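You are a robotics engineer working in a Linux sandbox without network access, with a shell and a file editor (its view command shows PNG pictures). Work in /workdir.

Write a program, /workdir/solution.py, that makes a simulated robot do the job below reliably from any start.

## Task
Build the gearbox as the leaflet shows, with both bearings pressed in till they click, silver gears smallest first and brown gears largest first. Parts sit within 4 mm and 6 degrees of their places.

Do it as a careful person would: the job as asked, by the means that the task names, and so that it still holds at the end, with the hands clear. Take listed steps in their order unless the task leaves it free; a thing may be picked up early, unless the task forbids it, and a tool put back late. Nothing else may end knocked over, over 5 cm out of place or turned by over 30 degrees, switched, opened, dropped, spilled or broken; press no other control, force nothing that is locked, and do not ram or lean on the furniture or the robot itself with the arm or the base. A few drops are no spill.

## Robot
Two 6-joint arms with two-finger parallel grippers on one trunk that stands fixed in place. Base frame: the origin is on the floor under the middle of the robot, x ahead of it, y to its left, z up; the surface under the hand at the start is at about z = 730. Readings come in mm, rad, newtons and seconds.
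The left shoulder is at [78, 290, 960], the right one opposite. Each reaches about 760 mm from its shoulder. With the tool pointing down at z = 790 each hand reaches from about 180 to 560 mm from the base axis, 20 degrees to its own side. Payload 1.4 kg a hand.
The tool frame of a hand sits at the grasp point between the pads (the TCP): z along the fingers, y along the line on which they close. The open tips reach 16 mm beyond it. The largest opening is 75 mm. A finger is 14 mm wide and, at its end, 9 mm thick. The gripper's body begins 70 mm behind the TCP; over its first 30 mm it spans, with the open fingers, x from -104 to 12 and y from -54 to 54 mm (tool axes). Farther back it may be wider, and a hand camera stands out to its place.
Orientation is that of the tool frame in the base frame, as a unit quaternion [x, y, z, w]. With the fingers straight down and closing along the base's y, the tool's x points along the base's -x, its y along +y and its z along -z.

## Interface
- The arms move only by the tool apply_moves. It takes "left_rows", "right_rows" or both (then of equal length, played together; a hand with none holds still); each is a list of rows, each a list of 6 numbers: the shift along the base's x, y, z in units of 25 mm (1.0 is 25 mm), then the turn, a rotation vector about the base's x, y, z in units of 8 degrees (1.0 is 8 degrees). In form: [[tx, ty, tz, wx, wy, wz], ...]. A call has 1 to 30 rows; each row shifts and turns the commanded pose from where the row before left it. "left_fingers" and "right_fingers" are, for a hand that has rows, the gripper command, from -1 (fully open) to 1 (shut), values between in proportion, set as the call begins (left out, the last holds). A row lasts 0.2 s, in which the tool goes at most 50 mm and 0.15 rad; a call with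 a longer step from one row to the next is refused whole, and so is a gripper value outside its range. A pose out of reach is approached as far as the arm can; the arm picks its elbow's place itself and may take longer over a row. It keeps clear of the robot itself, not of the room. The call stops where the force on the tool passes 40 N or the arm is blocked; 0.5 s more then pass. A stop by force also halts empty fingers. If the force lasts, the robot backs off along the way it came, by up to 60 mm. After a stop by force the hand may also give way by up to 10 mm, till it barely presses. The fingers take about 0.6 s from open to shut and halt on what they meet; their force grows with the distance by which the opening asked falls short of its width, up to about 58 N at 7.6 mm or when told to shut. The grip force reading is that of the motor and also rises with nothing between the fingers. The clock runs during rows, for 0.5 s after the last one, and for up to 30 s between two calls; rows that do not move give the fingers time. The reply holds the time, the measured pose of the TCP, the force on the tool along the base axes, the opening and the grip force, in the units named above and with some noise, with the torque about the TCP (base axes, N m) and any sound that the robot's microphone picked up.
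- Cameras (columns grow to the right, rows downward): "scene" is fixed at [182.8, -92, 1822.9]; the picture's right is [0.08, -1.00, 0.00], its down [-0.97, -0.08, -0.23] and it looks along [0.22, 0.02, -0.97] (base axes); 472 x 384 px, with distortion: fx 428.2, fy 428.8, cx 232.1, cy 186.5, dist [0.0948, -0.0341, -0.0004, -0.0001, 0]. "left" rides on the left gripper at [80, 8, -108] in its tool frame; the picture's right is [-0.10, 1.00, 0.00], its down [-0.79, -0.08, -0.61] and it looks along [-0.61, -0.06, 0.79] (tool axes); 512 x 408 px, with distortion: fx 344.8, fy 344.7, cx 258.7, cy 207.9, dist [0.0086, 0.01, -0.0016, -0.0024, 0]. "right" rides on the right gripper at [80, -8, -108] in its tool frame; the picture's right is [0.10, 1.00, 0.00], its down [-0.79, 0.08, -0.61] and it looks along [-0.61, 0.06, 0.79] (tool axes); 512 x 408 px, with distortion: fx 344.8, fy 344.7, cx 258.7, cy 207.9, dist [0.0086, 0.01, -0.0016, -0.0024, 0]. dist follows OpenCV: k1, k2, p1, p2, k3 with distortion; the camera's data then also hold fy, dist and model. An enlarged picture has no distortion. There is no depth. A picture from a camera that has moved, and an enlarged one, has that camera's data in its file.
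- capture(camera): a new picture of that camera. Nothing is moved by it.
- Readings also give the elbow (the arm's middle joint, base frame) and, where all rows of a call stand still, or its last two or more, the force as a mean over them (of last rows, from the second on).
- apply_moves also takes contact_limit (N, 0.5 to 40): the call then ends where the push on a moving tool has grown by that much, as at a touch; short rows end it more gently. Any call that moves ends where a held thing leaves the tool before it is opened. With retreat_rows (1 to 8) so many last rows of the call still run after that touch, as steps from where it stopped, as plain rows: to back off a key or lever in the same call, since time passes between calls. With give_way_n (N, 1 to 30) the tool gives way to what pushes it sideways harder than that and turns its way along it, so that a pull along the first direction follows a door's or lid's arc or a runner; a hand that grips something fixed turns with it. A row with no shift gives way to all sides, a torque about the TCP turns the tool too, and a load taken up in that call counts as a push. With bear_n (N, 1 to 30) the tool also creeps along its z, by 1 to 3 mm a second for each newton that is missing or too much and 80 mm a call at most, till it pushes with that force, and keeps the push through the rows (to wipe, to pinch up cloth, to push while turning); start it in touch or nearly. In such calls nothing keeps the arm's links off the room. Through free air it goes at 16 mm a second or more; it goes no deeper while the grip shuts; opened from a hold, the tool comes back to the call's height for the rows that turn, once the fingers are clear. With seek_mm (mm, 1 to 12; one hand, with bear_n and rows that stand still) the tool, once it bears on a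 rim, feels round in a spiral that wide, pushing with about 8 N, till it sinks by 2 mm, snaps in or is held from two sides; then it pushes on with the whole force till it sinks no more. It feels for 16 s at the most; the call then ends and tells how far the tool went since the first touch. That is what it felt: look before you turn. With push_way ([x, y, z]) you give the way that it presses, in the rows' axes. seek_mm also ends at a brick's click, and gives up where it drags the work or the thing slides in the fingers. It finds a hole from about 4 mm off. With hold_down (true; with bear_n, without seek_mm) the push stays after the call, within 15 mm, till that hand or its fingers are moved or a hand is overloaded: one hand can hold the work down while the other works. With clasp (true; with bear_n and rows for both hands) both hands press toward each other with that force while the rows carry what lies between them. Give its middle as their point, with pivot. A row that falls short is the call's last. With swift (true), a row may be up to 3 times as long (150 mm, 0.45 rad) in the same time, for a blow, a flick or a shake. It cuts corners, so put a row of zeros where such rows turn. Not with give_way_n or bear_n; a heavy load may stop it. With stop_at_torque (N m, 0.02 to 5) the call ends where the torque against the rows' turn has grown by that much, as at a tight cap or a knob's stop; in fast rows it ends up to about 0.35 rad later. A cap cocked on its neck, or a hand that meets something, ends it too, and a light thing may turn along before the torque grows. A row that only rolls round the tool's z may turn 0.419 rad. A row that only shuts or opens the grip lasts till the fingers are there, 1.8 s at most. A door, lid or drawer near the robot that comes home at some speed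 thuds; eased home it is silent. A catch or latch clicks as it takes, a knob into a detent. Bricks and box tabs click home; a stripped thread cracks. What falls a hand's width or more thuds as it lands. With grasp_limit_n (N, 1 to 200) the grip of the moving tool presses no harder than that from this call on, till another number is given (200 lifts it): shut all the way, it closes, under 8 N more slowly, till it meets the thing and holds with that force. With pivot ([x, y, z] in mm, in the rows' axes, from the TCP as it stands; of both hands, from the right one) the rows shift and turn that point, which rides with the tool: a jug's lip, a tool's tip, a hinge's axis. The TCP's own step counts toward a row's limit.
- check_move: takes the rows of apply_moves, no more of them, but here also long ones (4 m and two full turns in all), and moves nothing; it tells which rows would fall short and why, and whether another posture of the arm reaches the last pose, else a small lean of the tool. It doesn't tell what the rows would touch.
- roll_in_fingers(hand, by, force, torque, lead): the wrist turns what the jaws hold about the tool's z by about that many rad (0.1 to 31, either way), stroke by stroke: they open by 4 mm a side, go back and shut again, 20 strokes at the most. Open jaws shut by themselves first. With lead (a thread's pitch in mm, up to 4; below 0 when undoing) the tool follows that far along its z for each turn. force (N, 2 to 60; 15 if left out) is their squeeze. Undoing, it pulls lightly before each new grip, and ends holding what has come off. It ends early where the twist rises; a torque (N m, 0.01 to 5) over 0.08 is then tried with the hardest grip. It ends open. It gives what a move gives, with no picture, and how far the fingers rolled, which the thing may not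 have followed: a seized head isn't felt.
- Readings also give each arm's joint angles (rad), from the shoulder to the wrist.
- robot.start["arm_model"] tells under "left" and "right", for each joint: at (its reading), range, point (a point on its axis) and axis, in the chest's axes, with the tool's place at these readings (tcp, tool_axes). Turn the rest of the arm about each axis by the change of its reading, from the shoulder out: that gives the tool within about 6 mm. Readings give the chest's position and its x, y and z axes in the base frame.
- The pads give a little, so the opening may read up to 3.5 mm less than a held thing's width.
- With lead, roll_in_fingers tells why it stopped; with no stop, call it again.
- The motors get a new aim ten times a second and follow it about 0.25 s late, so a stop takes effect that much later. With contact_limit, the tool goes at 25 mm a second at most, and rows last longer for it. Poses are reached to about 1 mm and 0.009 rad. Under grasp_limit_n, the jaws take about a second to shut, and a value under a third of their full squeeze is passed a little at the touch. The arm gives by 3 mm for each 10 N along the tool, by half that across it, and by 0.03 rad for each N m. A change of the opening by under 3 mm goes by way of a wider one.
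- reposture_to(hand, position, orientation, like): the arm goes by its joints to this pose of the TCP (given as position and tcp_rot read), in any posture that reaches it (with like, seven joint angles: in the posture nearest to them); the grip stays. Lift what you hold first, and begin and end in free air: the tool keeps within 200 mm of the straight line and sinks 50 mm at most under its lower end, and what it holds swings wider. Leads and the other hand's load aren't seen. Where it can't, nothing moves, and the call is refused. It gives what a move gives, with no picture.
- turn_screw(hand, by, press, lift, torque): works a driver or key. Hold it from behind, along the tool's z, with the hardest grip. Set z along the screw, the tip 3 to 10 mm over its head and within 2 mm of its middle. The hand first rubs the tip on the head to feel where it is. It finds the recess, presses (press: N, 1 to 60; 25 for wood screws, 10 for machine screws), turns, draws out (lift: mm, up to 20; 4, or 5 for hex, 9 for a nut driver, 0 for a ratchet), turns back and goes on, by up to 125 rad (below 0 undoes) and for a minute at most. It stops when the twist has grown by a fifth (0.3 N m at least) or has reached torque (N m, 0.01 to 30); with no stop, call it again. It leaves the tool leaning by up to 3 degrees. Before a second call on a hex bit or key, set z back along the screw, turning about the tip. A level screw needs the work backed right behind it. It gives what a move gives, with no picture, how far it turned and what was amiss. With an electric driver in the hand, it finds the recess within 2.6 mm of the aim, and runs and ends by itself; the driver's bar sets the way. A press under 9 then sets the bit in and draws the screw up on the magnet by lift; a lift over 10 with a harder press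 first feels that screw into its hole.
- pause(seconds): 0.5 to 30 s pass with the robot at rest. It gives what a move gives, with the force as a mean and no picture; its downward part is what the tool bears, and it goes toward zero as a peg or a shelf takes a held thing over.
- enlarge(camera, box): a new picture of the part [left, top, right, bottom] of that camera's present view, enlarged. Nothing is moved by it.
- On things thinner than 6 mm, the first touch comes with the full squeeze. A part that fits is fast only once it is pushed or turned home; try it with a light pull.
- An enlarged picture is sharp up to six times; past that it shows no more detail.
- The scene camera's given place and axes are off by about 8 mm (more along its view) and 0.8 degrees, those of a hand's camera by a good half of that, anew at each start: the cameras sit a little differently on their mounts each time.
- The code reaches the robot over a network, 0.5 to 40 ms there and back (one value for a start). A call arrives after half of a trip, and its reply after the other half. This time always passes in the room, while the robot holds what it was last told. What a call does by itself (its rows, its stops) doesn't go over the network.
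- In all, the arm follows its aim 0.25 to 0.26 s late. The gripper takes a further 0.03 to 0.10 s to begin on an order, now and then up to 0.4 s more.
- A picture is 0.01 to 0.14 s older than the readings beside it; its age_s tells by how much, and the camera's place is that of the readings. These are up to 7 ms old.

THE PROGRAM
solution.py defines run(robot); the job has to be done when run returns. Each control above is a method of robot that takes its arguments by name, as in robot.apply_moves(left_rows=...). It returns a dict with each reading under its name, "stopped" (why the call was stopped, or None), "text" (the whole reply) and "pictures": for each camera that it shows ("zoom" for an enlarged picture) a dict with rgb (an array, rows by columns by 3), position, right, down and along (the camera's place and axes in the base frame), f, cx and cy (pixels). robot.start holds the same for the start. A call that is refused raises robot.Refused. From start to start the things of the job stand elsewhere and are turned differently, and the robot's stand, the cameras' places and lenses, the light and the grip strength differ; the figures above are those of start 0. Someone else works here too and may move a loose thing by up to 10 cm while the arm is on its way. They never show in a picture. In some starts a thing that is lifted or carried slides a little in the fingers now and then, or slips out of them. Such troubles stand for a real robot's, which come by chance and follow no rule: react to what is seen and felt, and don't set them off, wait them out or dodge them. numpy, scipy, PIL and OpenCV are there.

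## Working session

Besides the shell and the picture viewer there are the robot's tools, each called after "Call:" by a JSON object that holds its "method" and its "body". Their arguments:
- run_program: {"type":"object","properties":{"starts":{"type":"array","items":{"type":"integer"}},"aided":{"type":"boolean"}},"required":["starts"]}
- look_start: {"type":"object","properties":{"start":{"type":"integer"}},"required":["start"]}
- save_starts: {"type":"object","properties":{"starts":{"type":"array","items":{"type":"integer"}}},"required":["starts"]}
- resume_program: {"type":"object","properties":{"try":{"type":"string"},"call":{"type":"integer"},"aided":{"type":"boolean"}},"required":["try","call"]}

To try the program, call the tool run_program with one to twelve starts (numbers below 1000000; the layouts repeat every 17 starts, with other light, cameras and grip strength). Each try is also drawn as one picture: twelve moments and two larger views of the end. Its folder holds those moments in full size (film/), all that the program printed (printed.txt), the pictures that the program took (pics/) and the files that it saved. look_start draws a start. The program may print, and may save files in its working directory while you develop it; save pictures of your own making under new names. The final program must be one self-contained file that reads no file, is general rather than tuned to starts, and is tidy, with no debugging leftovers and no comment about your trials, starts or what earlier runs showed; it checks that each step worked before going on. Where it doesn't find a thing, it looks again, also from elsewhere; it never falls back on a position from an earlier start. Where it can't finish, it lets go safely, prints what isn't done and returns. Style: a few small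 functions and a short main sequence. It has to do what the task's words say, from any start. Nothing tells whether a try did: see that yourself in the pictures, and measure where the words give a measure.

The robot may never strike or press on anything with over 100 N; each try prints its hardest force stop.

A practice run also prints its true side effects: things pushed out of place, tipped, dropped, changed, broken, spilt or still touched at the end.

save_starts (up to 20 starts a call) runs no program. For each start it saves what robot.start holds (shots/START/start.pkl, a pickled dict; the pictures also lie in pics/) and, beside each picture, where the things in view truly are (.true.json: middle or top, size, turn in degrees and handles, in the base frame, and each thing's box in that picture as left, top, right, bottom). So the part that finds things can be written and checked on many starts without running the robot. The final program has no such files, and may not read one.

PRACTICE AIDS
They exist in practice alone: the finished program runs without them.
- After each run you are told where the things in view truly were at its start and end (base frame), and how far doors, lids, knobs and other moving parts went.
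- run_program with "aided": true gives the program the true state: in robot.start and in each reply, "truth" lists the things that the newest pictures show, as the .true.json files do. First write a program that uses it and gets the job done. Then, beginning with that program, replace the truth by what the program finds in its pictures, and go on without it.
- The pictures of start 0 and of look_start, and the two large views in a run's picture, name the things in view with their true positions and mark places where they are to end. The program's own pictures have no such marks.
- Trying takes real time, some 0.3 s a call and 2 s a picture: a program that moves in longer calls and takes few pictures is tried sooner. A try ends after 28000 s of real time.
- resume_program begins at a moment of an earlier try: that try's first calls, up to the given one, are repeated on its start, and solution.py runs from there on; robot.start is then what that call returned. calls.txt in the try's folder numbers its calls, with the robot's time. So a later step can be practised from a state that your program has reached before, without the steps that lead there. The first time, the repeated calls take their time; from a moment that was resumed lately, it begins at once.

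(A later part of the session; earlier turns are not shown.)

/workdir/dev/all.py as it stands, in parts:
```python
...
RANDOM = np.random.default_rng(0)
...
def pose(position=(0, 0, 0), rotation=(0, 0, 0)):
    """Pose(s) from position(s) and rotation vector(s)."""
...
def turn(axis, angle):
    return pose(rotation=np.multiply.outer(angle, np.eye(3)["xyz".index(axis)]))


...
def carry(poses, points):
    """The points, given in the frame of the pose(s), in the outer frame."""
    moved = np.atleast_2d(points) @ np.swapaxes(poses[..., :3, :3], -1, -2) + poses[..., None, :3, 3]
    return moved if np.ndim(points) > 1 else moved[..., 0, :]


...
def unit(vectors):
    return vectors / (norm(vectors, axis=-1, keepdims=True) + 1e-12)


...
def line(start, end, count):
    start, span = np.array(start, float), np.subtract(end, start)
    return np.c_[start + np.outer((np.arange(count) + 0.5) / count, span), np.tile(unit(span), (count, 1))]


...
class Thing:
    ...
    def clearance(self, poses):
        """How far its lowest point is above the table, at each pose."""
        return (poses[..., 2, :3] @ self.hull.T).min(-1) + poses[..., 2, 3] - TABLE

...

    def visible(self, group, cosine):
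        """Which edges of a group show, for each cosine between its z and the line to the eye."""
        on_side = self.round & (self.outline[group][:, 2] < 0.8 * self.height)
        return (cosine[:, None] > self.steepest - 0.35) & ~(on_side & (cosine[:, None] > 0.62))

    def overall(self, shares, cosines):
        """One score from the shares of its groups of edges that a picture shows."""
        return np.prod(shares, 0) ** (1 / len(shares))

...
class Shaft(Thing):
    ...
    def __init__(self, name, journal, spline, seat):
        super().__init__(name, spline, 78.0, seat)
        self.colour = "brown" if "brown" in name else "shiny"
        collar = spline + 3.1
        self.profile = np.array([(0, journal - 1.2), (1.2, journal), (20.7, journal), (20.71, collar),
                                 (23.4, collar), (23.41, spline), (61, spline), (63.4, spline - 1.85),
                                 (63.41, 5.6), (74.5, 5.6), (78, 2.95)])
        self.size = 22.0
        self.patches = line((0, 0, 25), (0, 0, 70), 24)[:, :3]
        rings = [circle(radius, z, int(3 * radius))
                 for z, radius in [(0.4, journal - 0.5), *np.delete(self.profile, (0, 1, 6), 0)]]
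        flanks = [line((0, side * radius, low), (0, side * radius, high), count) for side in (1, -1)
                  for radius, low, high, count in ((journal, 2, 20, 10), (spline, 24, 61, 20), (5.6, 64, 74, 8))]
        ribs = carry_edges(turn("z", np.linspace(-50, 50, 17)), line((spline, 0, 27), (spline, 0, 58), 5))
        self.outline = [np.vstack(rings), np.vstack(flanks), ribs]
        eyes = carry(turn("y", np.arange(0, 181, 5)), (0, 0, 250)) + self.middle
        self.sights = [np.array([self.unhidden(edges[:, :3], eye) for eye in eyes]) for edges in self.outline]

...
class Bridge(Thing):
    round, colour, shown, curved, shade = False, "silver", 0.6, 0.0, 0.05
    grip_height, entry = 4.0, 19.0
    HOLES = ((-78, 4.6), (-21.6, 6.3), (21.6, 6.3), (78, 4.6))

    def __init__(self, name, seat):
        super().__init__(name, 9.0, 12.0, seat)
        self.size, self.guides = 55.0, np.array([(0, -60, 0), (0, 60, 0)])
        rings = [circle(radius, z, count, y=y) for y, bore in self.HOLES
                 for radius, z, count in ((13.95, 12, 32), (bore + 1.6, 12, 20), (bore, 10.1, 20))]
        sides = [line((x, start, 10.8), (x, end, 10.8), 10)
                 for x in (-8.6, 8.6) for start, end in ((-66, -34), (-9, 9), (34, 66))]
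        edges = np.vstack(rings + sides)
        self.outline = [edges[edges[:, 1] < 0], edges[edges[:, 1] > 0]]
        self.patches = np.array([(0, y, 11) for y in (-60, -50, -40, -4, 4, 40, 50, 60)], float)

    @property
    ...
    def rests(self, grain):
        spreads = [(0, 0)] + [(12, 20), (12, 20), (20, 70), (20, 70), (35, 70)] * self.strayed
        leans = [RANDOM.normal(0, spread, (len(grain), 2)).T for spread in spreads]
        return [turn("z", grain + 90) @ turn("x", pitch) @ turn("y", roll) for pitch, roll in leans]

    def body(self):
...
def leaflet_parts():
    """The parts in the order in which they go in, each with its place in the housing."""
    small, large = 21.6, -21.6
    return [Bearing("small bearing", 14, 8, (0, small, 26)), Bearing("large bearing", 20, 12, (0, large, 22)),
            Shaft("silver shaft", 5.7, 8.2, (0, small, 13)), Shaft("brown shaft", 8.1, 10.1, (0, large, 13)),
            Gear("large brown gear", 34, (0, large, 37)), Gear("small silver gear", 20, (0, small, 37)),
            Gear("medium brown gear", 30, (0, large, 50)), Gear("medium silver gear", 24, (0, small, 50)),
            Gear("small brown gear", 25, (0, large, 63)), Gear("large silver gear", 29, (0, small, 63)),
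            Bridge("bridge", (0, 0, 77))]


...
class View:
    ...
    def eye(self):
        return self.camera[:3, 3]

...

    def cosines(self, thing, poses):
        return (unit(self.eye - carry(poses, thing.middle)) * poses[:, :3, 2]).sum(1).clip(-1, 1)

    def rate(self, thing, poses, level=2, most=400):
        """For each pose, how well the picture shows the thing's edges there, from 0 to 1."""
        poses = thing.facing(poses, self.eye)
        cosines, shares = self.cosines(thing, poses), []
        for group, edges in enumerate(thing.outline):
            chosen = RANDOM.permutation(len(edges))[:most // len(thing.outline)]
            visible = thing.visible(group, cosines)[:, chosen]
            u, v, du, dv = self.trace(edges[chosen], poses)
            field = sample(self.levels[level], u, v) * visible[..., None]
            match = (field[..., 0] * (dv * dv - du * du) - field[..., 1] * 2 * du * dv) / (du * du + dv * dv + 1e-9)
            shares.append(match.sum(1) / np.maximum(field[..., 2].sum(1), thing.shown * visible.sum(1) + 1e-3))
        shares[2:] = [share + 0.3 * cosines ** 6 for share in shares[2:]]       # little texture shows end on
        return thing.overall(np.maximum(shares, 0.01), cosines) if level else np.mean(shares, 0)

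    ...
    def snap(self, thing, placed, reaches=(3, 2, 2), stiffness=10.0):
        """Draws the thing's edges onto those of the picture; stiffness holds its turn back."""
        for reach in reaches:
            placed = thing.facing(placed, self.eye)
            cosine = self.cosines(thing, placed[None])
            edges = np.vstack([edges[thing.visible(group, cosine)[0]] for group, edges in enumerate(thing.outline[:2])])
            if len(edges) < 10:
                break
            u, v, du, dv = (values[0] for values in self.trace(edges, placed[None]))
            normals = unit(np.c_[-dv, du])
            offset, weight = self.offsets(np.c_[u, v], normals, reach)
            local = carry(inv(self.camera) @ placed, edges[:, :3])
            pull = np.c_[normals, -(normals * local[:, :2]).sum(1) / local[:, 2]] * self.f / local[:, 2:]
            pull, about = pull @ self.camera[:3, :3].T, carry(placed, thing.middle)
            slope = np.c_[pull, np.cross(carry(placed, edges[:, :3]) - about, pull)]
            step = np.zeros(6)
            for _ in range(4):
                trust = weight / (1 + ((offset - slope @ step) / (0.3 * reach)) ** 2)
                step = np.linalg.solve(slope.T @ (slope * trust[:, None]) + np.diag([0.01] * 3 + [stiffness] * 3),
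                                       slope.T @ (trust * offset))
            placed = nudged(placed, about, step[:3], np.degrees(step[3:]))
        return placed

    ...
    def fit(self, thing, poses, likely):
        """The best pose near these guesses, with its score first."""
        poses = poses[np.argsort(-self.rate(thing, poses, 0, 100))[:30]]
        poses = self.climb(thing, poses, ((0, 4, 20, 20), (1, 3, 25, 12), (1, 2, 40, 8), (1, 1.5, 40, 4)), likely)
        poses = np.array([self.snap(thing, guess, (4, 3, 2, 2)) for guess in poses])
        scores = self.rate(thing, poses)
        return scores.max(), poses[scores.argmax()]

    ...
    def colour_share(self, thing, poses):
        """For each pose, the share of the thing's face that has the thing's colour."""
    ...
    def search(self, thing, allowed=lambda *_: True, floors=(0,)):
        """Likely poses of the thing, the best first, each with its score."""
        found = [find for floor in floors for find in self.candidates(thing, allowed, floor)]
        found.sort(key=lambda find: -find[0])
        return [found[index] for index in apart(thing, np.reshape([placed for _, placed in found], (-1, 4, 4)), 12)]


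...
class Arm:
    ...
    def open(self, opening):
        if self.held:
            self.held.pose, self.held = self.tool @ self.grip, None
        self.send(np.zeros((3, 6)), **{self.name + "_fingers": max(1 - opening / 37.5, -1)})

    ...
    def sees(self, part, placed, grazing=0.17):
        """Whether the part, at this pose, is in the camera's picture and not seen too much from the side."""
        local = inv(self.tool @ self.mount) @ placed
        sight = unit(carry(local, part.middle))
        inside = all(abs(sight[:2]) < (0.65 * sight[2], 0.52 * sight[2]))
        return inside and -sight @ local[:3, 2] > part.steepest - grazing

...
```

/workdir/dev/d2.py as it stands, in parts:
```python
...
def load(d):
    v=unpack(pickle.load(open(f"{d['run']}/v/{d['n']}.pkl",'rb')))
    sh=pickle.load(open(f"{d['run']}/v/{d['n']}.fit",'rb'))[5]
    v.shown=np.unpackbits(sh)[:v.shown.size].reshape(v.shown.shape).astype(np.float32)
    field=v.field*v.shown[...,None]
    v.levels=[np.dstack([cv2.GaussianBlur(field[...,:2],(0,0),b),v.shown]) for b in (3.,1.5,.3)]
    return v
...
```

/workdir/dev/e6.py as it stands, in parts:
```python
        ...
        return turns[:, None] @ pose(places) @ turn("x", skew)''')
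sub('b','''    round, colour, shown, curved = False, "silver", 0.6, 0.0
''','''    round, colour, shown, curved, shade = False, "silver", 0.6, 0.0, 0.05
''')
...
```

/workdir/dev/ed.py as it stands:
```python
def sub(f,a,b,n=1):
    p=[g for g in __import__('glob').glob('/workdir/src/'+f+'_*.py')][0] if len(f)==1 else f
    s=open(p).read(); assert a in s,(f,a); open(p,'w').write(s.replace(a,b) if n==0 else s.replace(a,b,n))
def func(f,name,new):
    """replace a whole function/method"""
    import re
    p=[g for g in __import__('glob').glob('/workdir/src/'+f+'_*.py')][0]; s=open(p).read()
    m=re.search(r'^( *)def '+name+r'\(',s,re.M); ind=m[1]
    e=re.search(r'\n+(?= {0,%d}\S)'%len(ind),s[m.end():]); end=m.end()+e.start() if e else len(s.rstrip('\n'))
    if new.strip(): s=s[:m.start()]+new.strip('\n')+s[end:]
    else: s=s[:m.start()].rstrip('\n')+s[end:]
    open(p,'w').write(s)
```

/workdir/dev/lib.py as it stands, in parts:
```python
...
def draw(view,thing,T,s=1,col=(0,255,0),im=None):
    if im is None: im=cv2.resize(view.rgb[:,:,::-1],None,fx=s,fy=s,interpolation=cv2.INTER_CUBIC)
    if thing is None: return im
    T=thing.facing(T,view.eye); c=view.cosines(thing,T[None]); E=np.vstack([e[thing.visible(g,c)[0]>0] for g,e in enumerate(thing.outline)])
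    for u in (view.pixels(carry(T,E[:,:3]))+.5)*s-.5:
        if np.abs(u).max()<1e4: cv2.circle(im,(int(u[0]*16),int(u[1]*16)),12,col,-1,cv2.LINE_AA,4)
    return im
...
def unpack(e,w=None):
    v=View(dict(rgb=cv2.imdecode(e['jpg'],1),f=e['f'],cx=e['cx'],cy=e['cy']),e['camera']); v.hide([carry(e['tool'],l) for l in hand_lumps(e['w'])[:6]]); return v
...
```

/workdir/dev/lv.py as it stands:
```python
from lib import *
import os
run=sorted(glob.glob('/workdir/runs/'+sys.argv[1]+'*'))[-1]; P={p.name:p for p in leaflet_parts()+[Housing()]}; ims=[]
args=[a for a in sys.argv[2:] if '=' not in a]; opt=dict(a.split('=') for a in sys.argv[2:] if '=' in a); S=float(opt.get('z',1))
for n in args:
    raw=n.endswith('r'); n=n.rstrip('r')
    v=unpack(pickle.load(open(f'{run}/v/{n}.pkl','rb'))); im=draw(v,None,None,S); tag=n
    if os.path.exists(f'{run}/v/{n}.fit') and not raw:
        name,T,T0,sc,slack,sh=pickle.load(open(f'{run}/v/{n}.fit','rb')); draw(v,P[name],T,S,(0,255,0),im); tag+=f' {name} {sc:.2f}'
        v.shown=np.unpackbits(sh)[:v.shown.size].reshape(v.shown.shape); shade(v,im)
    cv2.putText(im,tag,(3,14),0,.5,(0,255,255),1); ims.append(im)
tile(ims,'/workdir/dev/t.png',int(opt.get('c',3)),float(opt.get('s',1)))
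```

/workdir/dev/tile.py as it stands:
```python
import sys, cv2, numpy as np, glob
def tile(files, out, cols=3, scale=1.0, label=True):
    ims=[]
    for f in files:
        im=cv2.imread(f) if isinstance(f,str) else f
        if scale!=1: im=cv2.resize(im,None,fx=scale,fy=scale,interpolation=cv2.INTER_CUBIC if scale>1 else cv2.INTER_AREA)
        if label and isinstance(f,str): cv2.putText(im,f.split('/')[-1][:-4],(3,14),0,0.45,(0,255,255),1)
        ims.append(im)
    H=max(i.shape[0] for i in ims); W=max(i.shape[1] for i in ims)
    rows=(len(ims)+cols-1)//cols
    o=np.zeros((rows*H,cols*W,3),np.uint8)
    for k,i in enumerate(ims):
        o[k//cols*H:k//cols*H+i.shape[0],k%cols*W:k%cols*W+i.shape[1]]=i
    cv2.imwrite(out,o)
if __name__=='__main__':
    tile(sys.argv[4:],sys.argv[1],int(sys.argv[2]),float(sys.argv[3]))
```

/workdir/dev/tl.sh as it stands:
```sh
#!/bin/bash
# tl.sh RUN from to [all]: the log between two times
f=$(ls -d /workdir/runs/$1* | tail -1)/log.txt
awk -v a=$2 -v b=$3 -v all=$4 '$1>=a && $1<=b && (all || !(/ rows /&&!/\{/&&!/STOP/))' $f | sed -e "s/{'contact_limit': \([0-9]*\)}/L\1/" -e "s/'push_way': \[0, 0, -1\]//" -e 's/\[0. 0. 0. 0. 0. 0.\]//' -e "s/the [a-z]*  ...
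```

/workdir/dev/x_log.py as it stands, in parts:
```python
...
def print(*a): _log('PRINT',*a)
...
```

```bash
cd /workdir/dev; python3 lv.py 044_start154 90r 92r 94r 95r 98r 226r 101 128 227 c=3 s=0.9; ./tl.sh 044_start154 1237 2300 | grep -E "plan|PRINT|fingers 1|hold|== set|MISF" | sed -e 's/silver shaft//' -e 's/PRINT Trying again://' -e 's/ d \[[^]]*\]//' -e 's/| .*|.*//' | cut -c1-120 | head -40
```

```text
1237.5 plan  cost 45.8 left slant -90 off 0 pitch 42 head -103 skew 0 play 14 at [402.4 -9.5 758. ]
1237.5  the  can't be taken as it seems to lie.
1413.2 plan  cost 27.0 right slant -55 off 0 pitch 21 head 88 skew 0 play 14 at [395.9 18.4 749.6]
1435.0  the  is not where it should be.
1615.1 plan  cost 4.7 right slant 20 off 0 pitch 38 head 63 skew 0 play 14 at [354.3 -69.3 797.8]
1625.8  the  is not where it should be.
1795.8 plan  cost 3.3 right slant 20 off 0 pitch 33 head -52 skew 0 play 14 at [344.8 -122.7 803.1]
1806.6 plan  cost 2.4 right slant 20 off 0 pitch 32 head -16 skew 0 play 14 at [353.5 -113.9 813.6]
1833.0  the  is not where it should be.
2134.9 plan  cost 46.6 left slant 110 off 0 pitch 22 head 74 skew 0 play 14 at [403.5 -9.5 756.6]
2155.6 plan  cost 47.5 left slant 110 off 0 pitch 23 head 74 skew 0 play 14 at [402.3 -9.2 758.6]
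2185.4 l rows 5 fingers 1 -> [399. -3. 764.4] F [-4.1 2.2 0.9] w 15.0 s0.47 
2191.4 hold  [-0.5 -0.3 11.8] slant 110.0 side -0.4 w 15.0
2191.4 == set_down left calls 985
2220.8  the  is not where it should be.
```

View /workdir/dev/t.png

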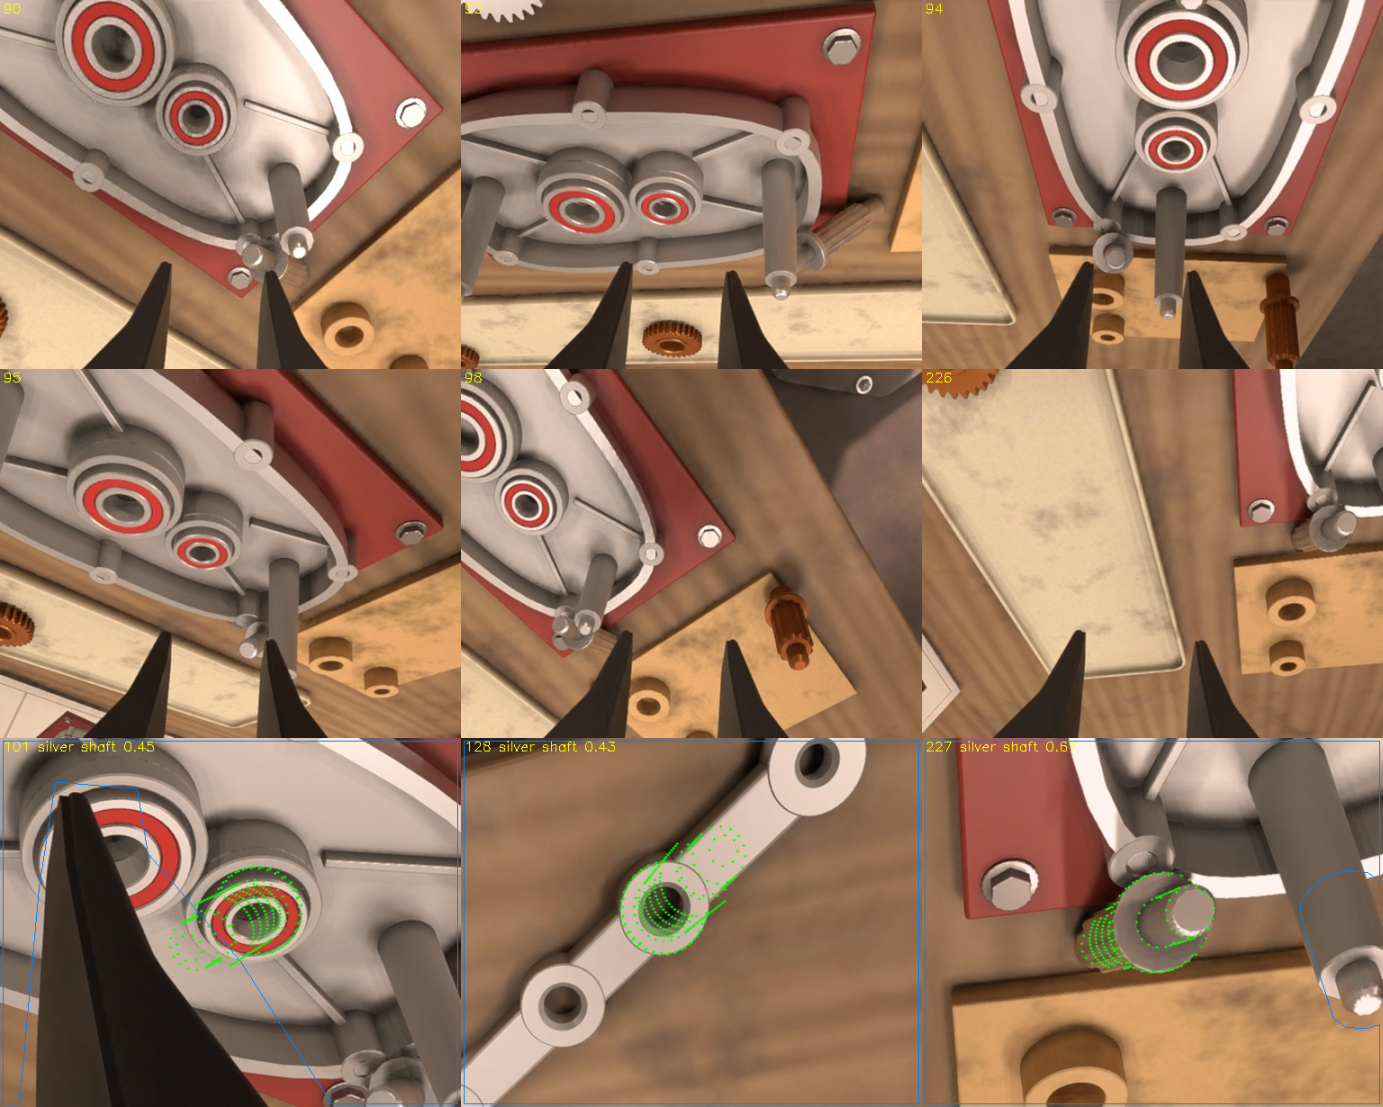

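```bash
cd /workdir/dev; cat > d14.py <<'EOF'
import glob,re,collections
C=collections.Counter()
for f in sorted(glob.glob('/workdir/runs/0[34][0-9]_*/log.txt')):
    run=f.split('/')[-2]
    if run<'039': continue
    L=open(f).read().split('\n')
    for i,l in enumerate(L):
        if '== place' in l and 'shaft' in l:
            sl=float(re.search(r'slant (\S+)',L[i-1])[1]); s=''; 
            for m in L[i+1:]:
                if "limit': 13" in m: s+='v'
                if 'seek_mm' in m: s+='s'
                if 'SOUND pop' in m: s+='P'
                if 'MISFIT' in m: s+=' ok' if 'True' in m else ' bad'; break
                if 'PRINT' in m: s+=' '+m.split(': ')[-1][-28:]; break
                if 'DROP' in m: s+=' drop'; break
            C[('end-on' if -65<sl<0 else 'seen',s)]+=1
            if s not in('v ok',' drop'): print(run,l.split()[0],sl,s)
for k,v in sorted(C.items()): print(k,v)
EOF
python3 d14.py; grep -c "SOUND pop" ../runs/04[1-4]*/log.txt | grep -v ":0"
```

```text
040_start61 586.8 25.3 vs ok
040_start63 382.4 -48.9 vsvs ok
040_start65 568.8 -50.0 vsvsv bad
041_start98 575.3 20.3 vs ok
042_start128 380.4 9.4 vsv t is not where it should be.
042_start128 978.1 20.0 vs ok
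043_start110 507.7 20.1 vs ok
044_start150 910.4 -50.6 vsvsv t is not where it should be.
044_start151 578.6 20.0 vs ok
('end-on', ' drop') 1
('end-on', 'v ok') 10
('end-on', 'vsvs ok') 1
('end-on', 'vsvsv bad') 1
('end-on', 'vsvsv t is not where it should be.') 1
('seen', ' drop') 4
('seen', 'v ok') 104
('seen', 'vs ok') 5
('seen', 'vsv t is not where it should be.') 1
```

```bash
cd /workdir/dev; cat > e7.py <<'EOF'
import sys; sys.path.insert(0,'/workdir/dev')
from ed import *
# ---- visibility by the direction to the eye
sub('b','''    def visible(self, group, cosine):
        """Which edges of a group show, for each cosine between its z and the line to the eye."""
        on_side = self.round & (self.outline[group][:, 2] < 0.8 * self.height)
        return (cosine[:, None] > self.steepest - 0.35) & ~(on_side & (cosine[:, None] > 0.62))

    def overall(self, shares, cosines):
''','''    def cosine(self, sights):
        """How squarely it is seen, for each sight: a direction to the eye in its own frame."""
        return sights[..., 2].clip(-1, 1)

    def visible(self, group, sights):
        """Which edges of a group show, for each sight."""
        on_side = self.round & (self.outline[group][:, 2] < 0.8 * self.height)
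        return (sights[:, 2:] > self.steepest - 0.35) & ~(on_side & (sights[:, 2:] > 0.62))

    def overall(self, shares, sights):
''')
sub('b','''        self.sights = [np.array([self.unhidden''','''        self.showing = [np.array([self.unhidden''')
sub('b','''    def visible(self, group, cosine):
        shown = self.sights[group][np.round(np.degrees(np.arccos(cosine)) / 5).astype(int)]
        return shown * (abs(cosine) < 0.97)[:, None]

    def overall(self, shares, cosines):
        """Any streaks fit its flanks and ribs, so its rings have to show too, the more so end on."""
        return super().overall(shares, cosines) * np.minimum(shares[0] / (0.25 + 0.22 * cosines ** 2), 1) ** 1.5
''','''    def visible(self, group, sights):
        shown = self.showing[group][np.round(np.degrees(np.arccos(self.cosine(sights))) / 5).astype(int)]
        return shown * (abs(sights[:, 2:]) < 0.97)

    def overall(self, shares, sights):
        """Any streaks fit its flanks and ribs, so its rings have to show too, the more so end on."""
        return super().overall(shares, sights) * np.minimum(shares[0] / (0.25 + 0.22 * sights[:, 2] ** 2), 1) ** 1.5
''')
sub('b','''        edges = np.vstack(rings + sides)
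        self.outline = [edges[edges[:, 1] < 0], edges[edges[:, 1] > 0]]
        self.patches = np.array([(0, y, 11) for y in (-60, -50, -40, -4, 4, 40, 50, 60)], float)
''','''        steps = np.vstack([line((x, side * y, 1.5), (x, side * y, 10.5), 5) for side in (1, -1)
                           for x, y in ((9, 10.9), (9, 32.3), (9, 67.3), (0.5, 91.8))])
        face, steps = np.vstack(rings + sides), np.vstack([steps, steps * (-1, 1, 1, 1, 1, 1)])
        edges = np.vstack([face, face * (1, 1, -1, 1, 1, 1) + (0, 0, 12, 0, 0, 0), steps])
        self.outline = [edges[edges[:, 1] < 0], edges[edges[:, 1] > 0], steps]
        self.patches = np.array([(0, y, 7) for y in (-60, -50, -40, -4, 4, 40, 50, 60)], float)

    def marks(self):
        return carry(self.pose, line((0, -90, 6), (0, 90, 6), 15)[:, :3])

    def cosine(self, sights):
        return norm(sights[..., ::2], axis=-1).clip(0, 1)

    def visible(self, group, sights):
        """The edges of the face toward the eye and, seen from aside, those of the side toward it."""
        x, _, z, _, _, across = self.outline[group].T
        on_face = (across == 0) & (np.sign(z - 6) * sights[:, 2:] > 0.2 * abs(sights[:, :1]))
        return on_face | ((across > 0) | (abs(x) > 8.5)) & (np.sign(x) * sights[:, :1] > abs(sights[:, 2:]))

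    def overall(self, shares, sights):
        """Seen from aside it is little more than two streaks, so the steps between them have to show too."""
        aside = abs(sights[:, 0]) > 1.5 * abs(sights[:, 2])
        return super().overall(shares[:2], sights) * np.minimum(shares[2] / 0.4, 1) ** aside
''')
sub('b','''        spreads = [(0, 0)] + [(12, 20), (12, 20), (20, 70), (20, 70), (35, 70)] * self.strayed
        leans = [RANDOM.normal(0, spread, (len(grain), 2)).T for spread in spreads]
        return [turn("z", grain + 90) @ turn("x", pitch) @ turn("y", roll) for pitch, roll in leans]
''','''        kinds = [(0, 0, 0)] + [(0, 12, 15), (0, 25, 30), (90, 8, 5), (90, 20, 25)] * self.strayed
        leans = [RANDOM.normal((0, roll), spreads, (len(grain), 2)).T for roll, *spreads in kinds]
        return [turn("z", grain + 90) @ turn("x", pitch) @ turn("y", roll) for pitch, roll in leans]
''')
sub('c','''    def cosines(self, thing, poses):
        return (unit(self.eye - carry(poses, thing.middle)) * poses[:, :3, 2]).sum(1).clip(-1, 1)
''','''    def sights(self, thing, poses):
        """For each pose, the direction to the eye in the thing's frame."""
        return (unit(self.eye - carry(poses, thing.middle))[:, None] @ poses[:, :3, :3])[:, 0]

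    def cosines(self, thing, poses):
        return thing.cosine(self.sights(thing, poses))
''')
sub('c','''        cosines, shares = self.cosines(thing, poses), []''','''        sights, shares = self.sights(thing, poses), []''')
sub('c','''thing.visible(group, cosines)[:, chosen]''','''thing.visible(group, sights)[:, chosen]''')
sub('c','''share + 0.3 * cosines ** 6 for share in shares[2:]]       # little''','''share + 0.3 * sights[:, 2] ** 6 for share in shares[2:]]      # little''')
sub('c','''np.maximum(shares, 0.01), cosines)''','''np.maximum(shares, 0.01), sights)''')
sub('c','''            cosine = self.cosines(thing, placed[None])
            edges = np.vstack([edges[thing.visible(group, cosine)[0]]''','''            sight = self.sights(thing, placed[None])
            edges = np.vstack([edges[thing.visible(group, sight)[0]]''')
sub('d','''-sight @ local[:3, 2] > part.steepest - grazing''','''part.cosine(-sight @ local[:3, :3]) > part.steepest - grazing''')
sub('b','''    round, colour, shown, curved, shade = False, "silver", 0.6, 0.0, 0.05
''','''    round, colour, shown, curved = False, "silver", 0.6, 0.0
''')
sub('/workdir/dev/lib.py','c=view.cosines(thing,T[None])','c=view.sights(thing,T[None])')
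EOF
python3 e7.py; cat > d12.py <<'EOF'
from lib import *
th=leaflet_parts()[10]; th.last_place=np.zeros(3); ims=[]
for run,mid,hd,ns in (('043_start110',(394,-104,771),109,(252,253,254,255,256)),('044_start151',(335,-105,765),124,(251,252,253))):
  for n in ns:
    v=unpack(pickle.load(open(f'/workdir/runs/{run}/v/{n}.pkl','rb')))
    N=30000; R=turn('z',RANDOM.normal(hd,4,N))@turn('x',RANDOM.normal(0,8,N))@turn('y',RANDOM.normal(90,6,N))
    P=pose(RANDOM.normal(mid,7,(N,3))-carry(R,th.middle))@R
    sc,T=v.fit(th,P[:30000],lambda p:1); S=[]
    o=th.overall; th.overall=lambda s,si:(S.append(np.ravel(s)),o(s,si))[1]; v.rate(th,T[None],most=2000); del th.overall
    print(n,'%.2f'%sc,S[0],carry(T,th.middle),'sight',v.sights(th,T[None]),'col',v.colour_share(th,T[None]),'clear %.0f'%th.clearance(T),T[2,:3])
    ims.append(draw(v,th,T))
tile(ims,'/workdir/dev/t.png',4,.7)
EOF
python3 d12.py
```

```text
252 0.72 [0.75 0.82 0.84] [ 391.89 -106.01  770.01] sight [[-0.93  0.37 -0.05]] col [0.92] clear 25 [-1.   -0.01  0.03]
253 0.46 [0.36 0.68 0.5 ] [ 392.47 -103.57  771.84] sight [[-0.64  0.63  0.44]] col [0.71] clear 28 [-1.   -0.   -0.02]
254 0.53 [0.5  0.64 0.03] [ 392.88 -102.75  772.43] sight [[-0.65  0.35 -0.68]] col [0.94] clear 28 [-1.    0.01 -0.02]
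255 0.46 [0.41 0.59 0.41] [ 394.95 -102.85  769.71] sight [[-0.56  0.8  -0.21]] col [0.92] clear 25 [-1.    0.   -0.03]
256 0.81 [0.81 0.88 0.84] [ 395.2  -104.22  765.61] sight [[-0.88  0.43 -0.17]] col [0.94] clear 17 [-1.   -0.06 -0.02]
251 0.32 [0.65 0.14 0.81] [ 334.05 -106.55  766.77] sight [[-0.82 -0.17 -0.55]] col [0.91] clear 3 [-0.96 -0.25  0.09]
252 0.28 [0.72 0.17 0.3 ] [ 334.69 -104.36  768.76] sight [[-0.84  0.52  0.15]] col [0.91] clear 14 [-0.98 -0.13  0.13]
253 0.90 [0.85 0.94 0.84] [ 334.19 -107.44  767.42] sight [[-0.98  0.18  0.08]] col [0.94] clear 4 [-0.96 -0.25  0.09]
```

View /workdir/dev/t.png

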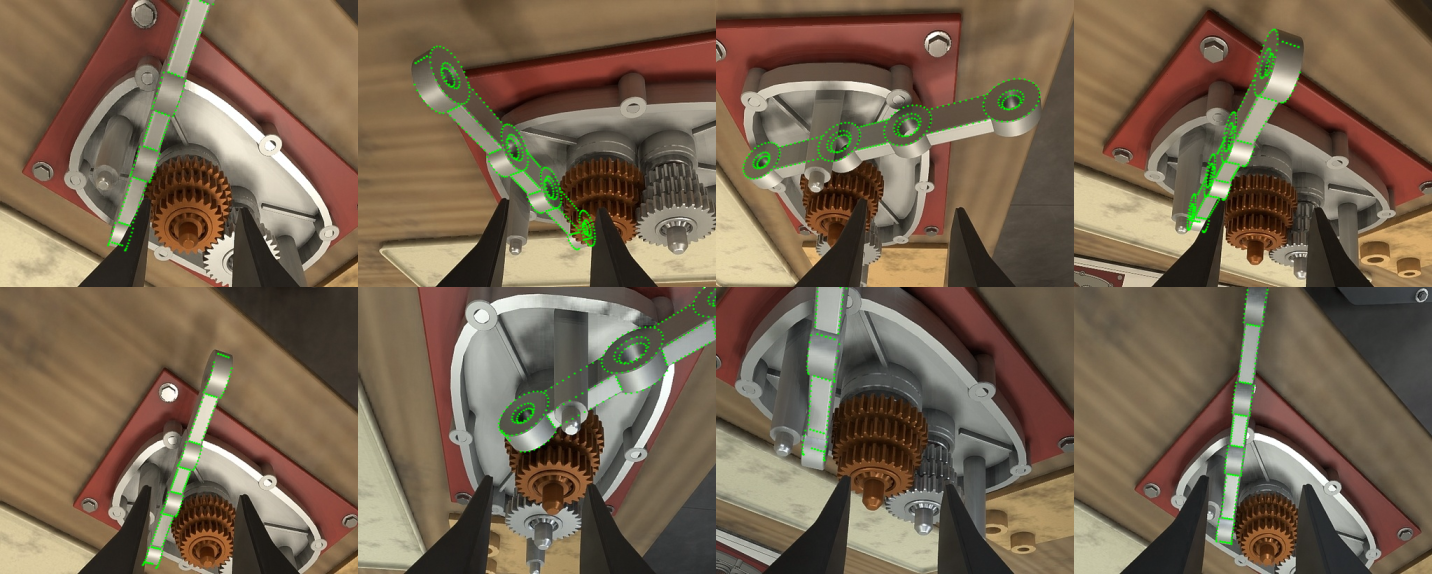

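```bash
cd /workdir; ls; wc -l src/*.py; ls dev; ls runs 2>/dev/null | tail -20
```

```text
dev
pics
runs
shots
solution.py
src
src_024
src_029
src_031
src_033
src_038
src_039
src_041
src_043
start0
   88 src/a_head.py
  426 src/b_models.py
  227 src/c_vision.py
  281 src/d_arm.py
  217 src/e_bench.py
  160 src/f_plan.py
  341 src/g_skills.py
 1740 total
G.pkl
K.pkl
P.pkl
P2.pkl
R260.pkl
V.pkl
__pycache__
a.png
a.txt
all.py
b.png
b.txt
ba.py
base.py
best9.pkl
c1.py
c10.py
c11.py
c12.py
c13.py
c14.py
c15.py
c16.py
c17.py
c18.py
c19.py
c2.py
c20.py
c21.py
c22.py
c23.py
c24.py
c25.py
c26.py
c27.py
c28.py
c3.py
c30.py
c31.py
c32.py
c33.py
c34.py
c35.py
c36.py
c37.py
c38.py
c39.py
c4.py
c40.py
c41.py
c42.py
c43.py
c5.py
c6.py
c6o.py
c7.py
c8.py
c9.py
d1.py
d10.py
d11.py
d12.py
d13.py
d14.py
d2.py
d3.py
d4.py
d5.py
d6.py
d7.py
d8.pkl
d8.py
d9.py
e1.py
e2.py
e3.py
e4.py
e5.py
e6.py
e7.py
ed.py
edge.py
g1.py
g2.py
g3.py
g4.py
g5.py
geo.py
hmodel.py
hmodel2.py
holds.pkl
kin.py
lg.sh
lib.py
lib31.py
lv.py
m0.png
m1.png
m2.png
mk.py
mont.py
ov.sh
q.py
sh.sh
shaftfeats.pkl
shaftfits.pkl
shafts.pkl
t.png
t1.png
t1.py
t2.png
t2.py
t3.py
t4.py
t5.py
t6.py
t7.py
t8.py
tile.py
tl.sh
truths.py
unused.py
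v1.py
v2.py
v3.py
v3r.py
v3v.py
v4.py
v5.py
v6.py
x_cam.py
x_drop.py
x_far.py
x_finger.py
x_log.py
x_osc.py
x_probe.py
x_stair.py
x_steer.py
x_stop.py
x_survey.py
043_start110
043_start112
043_start114
043_start115
043_start116
043_start127
043_start128
043_start144
044_start150
044_start151
044_start152
044_start153
044_start154
044_start155
044_start156
044_start157
044_start158
044_start159
044_start160
044_start161
```

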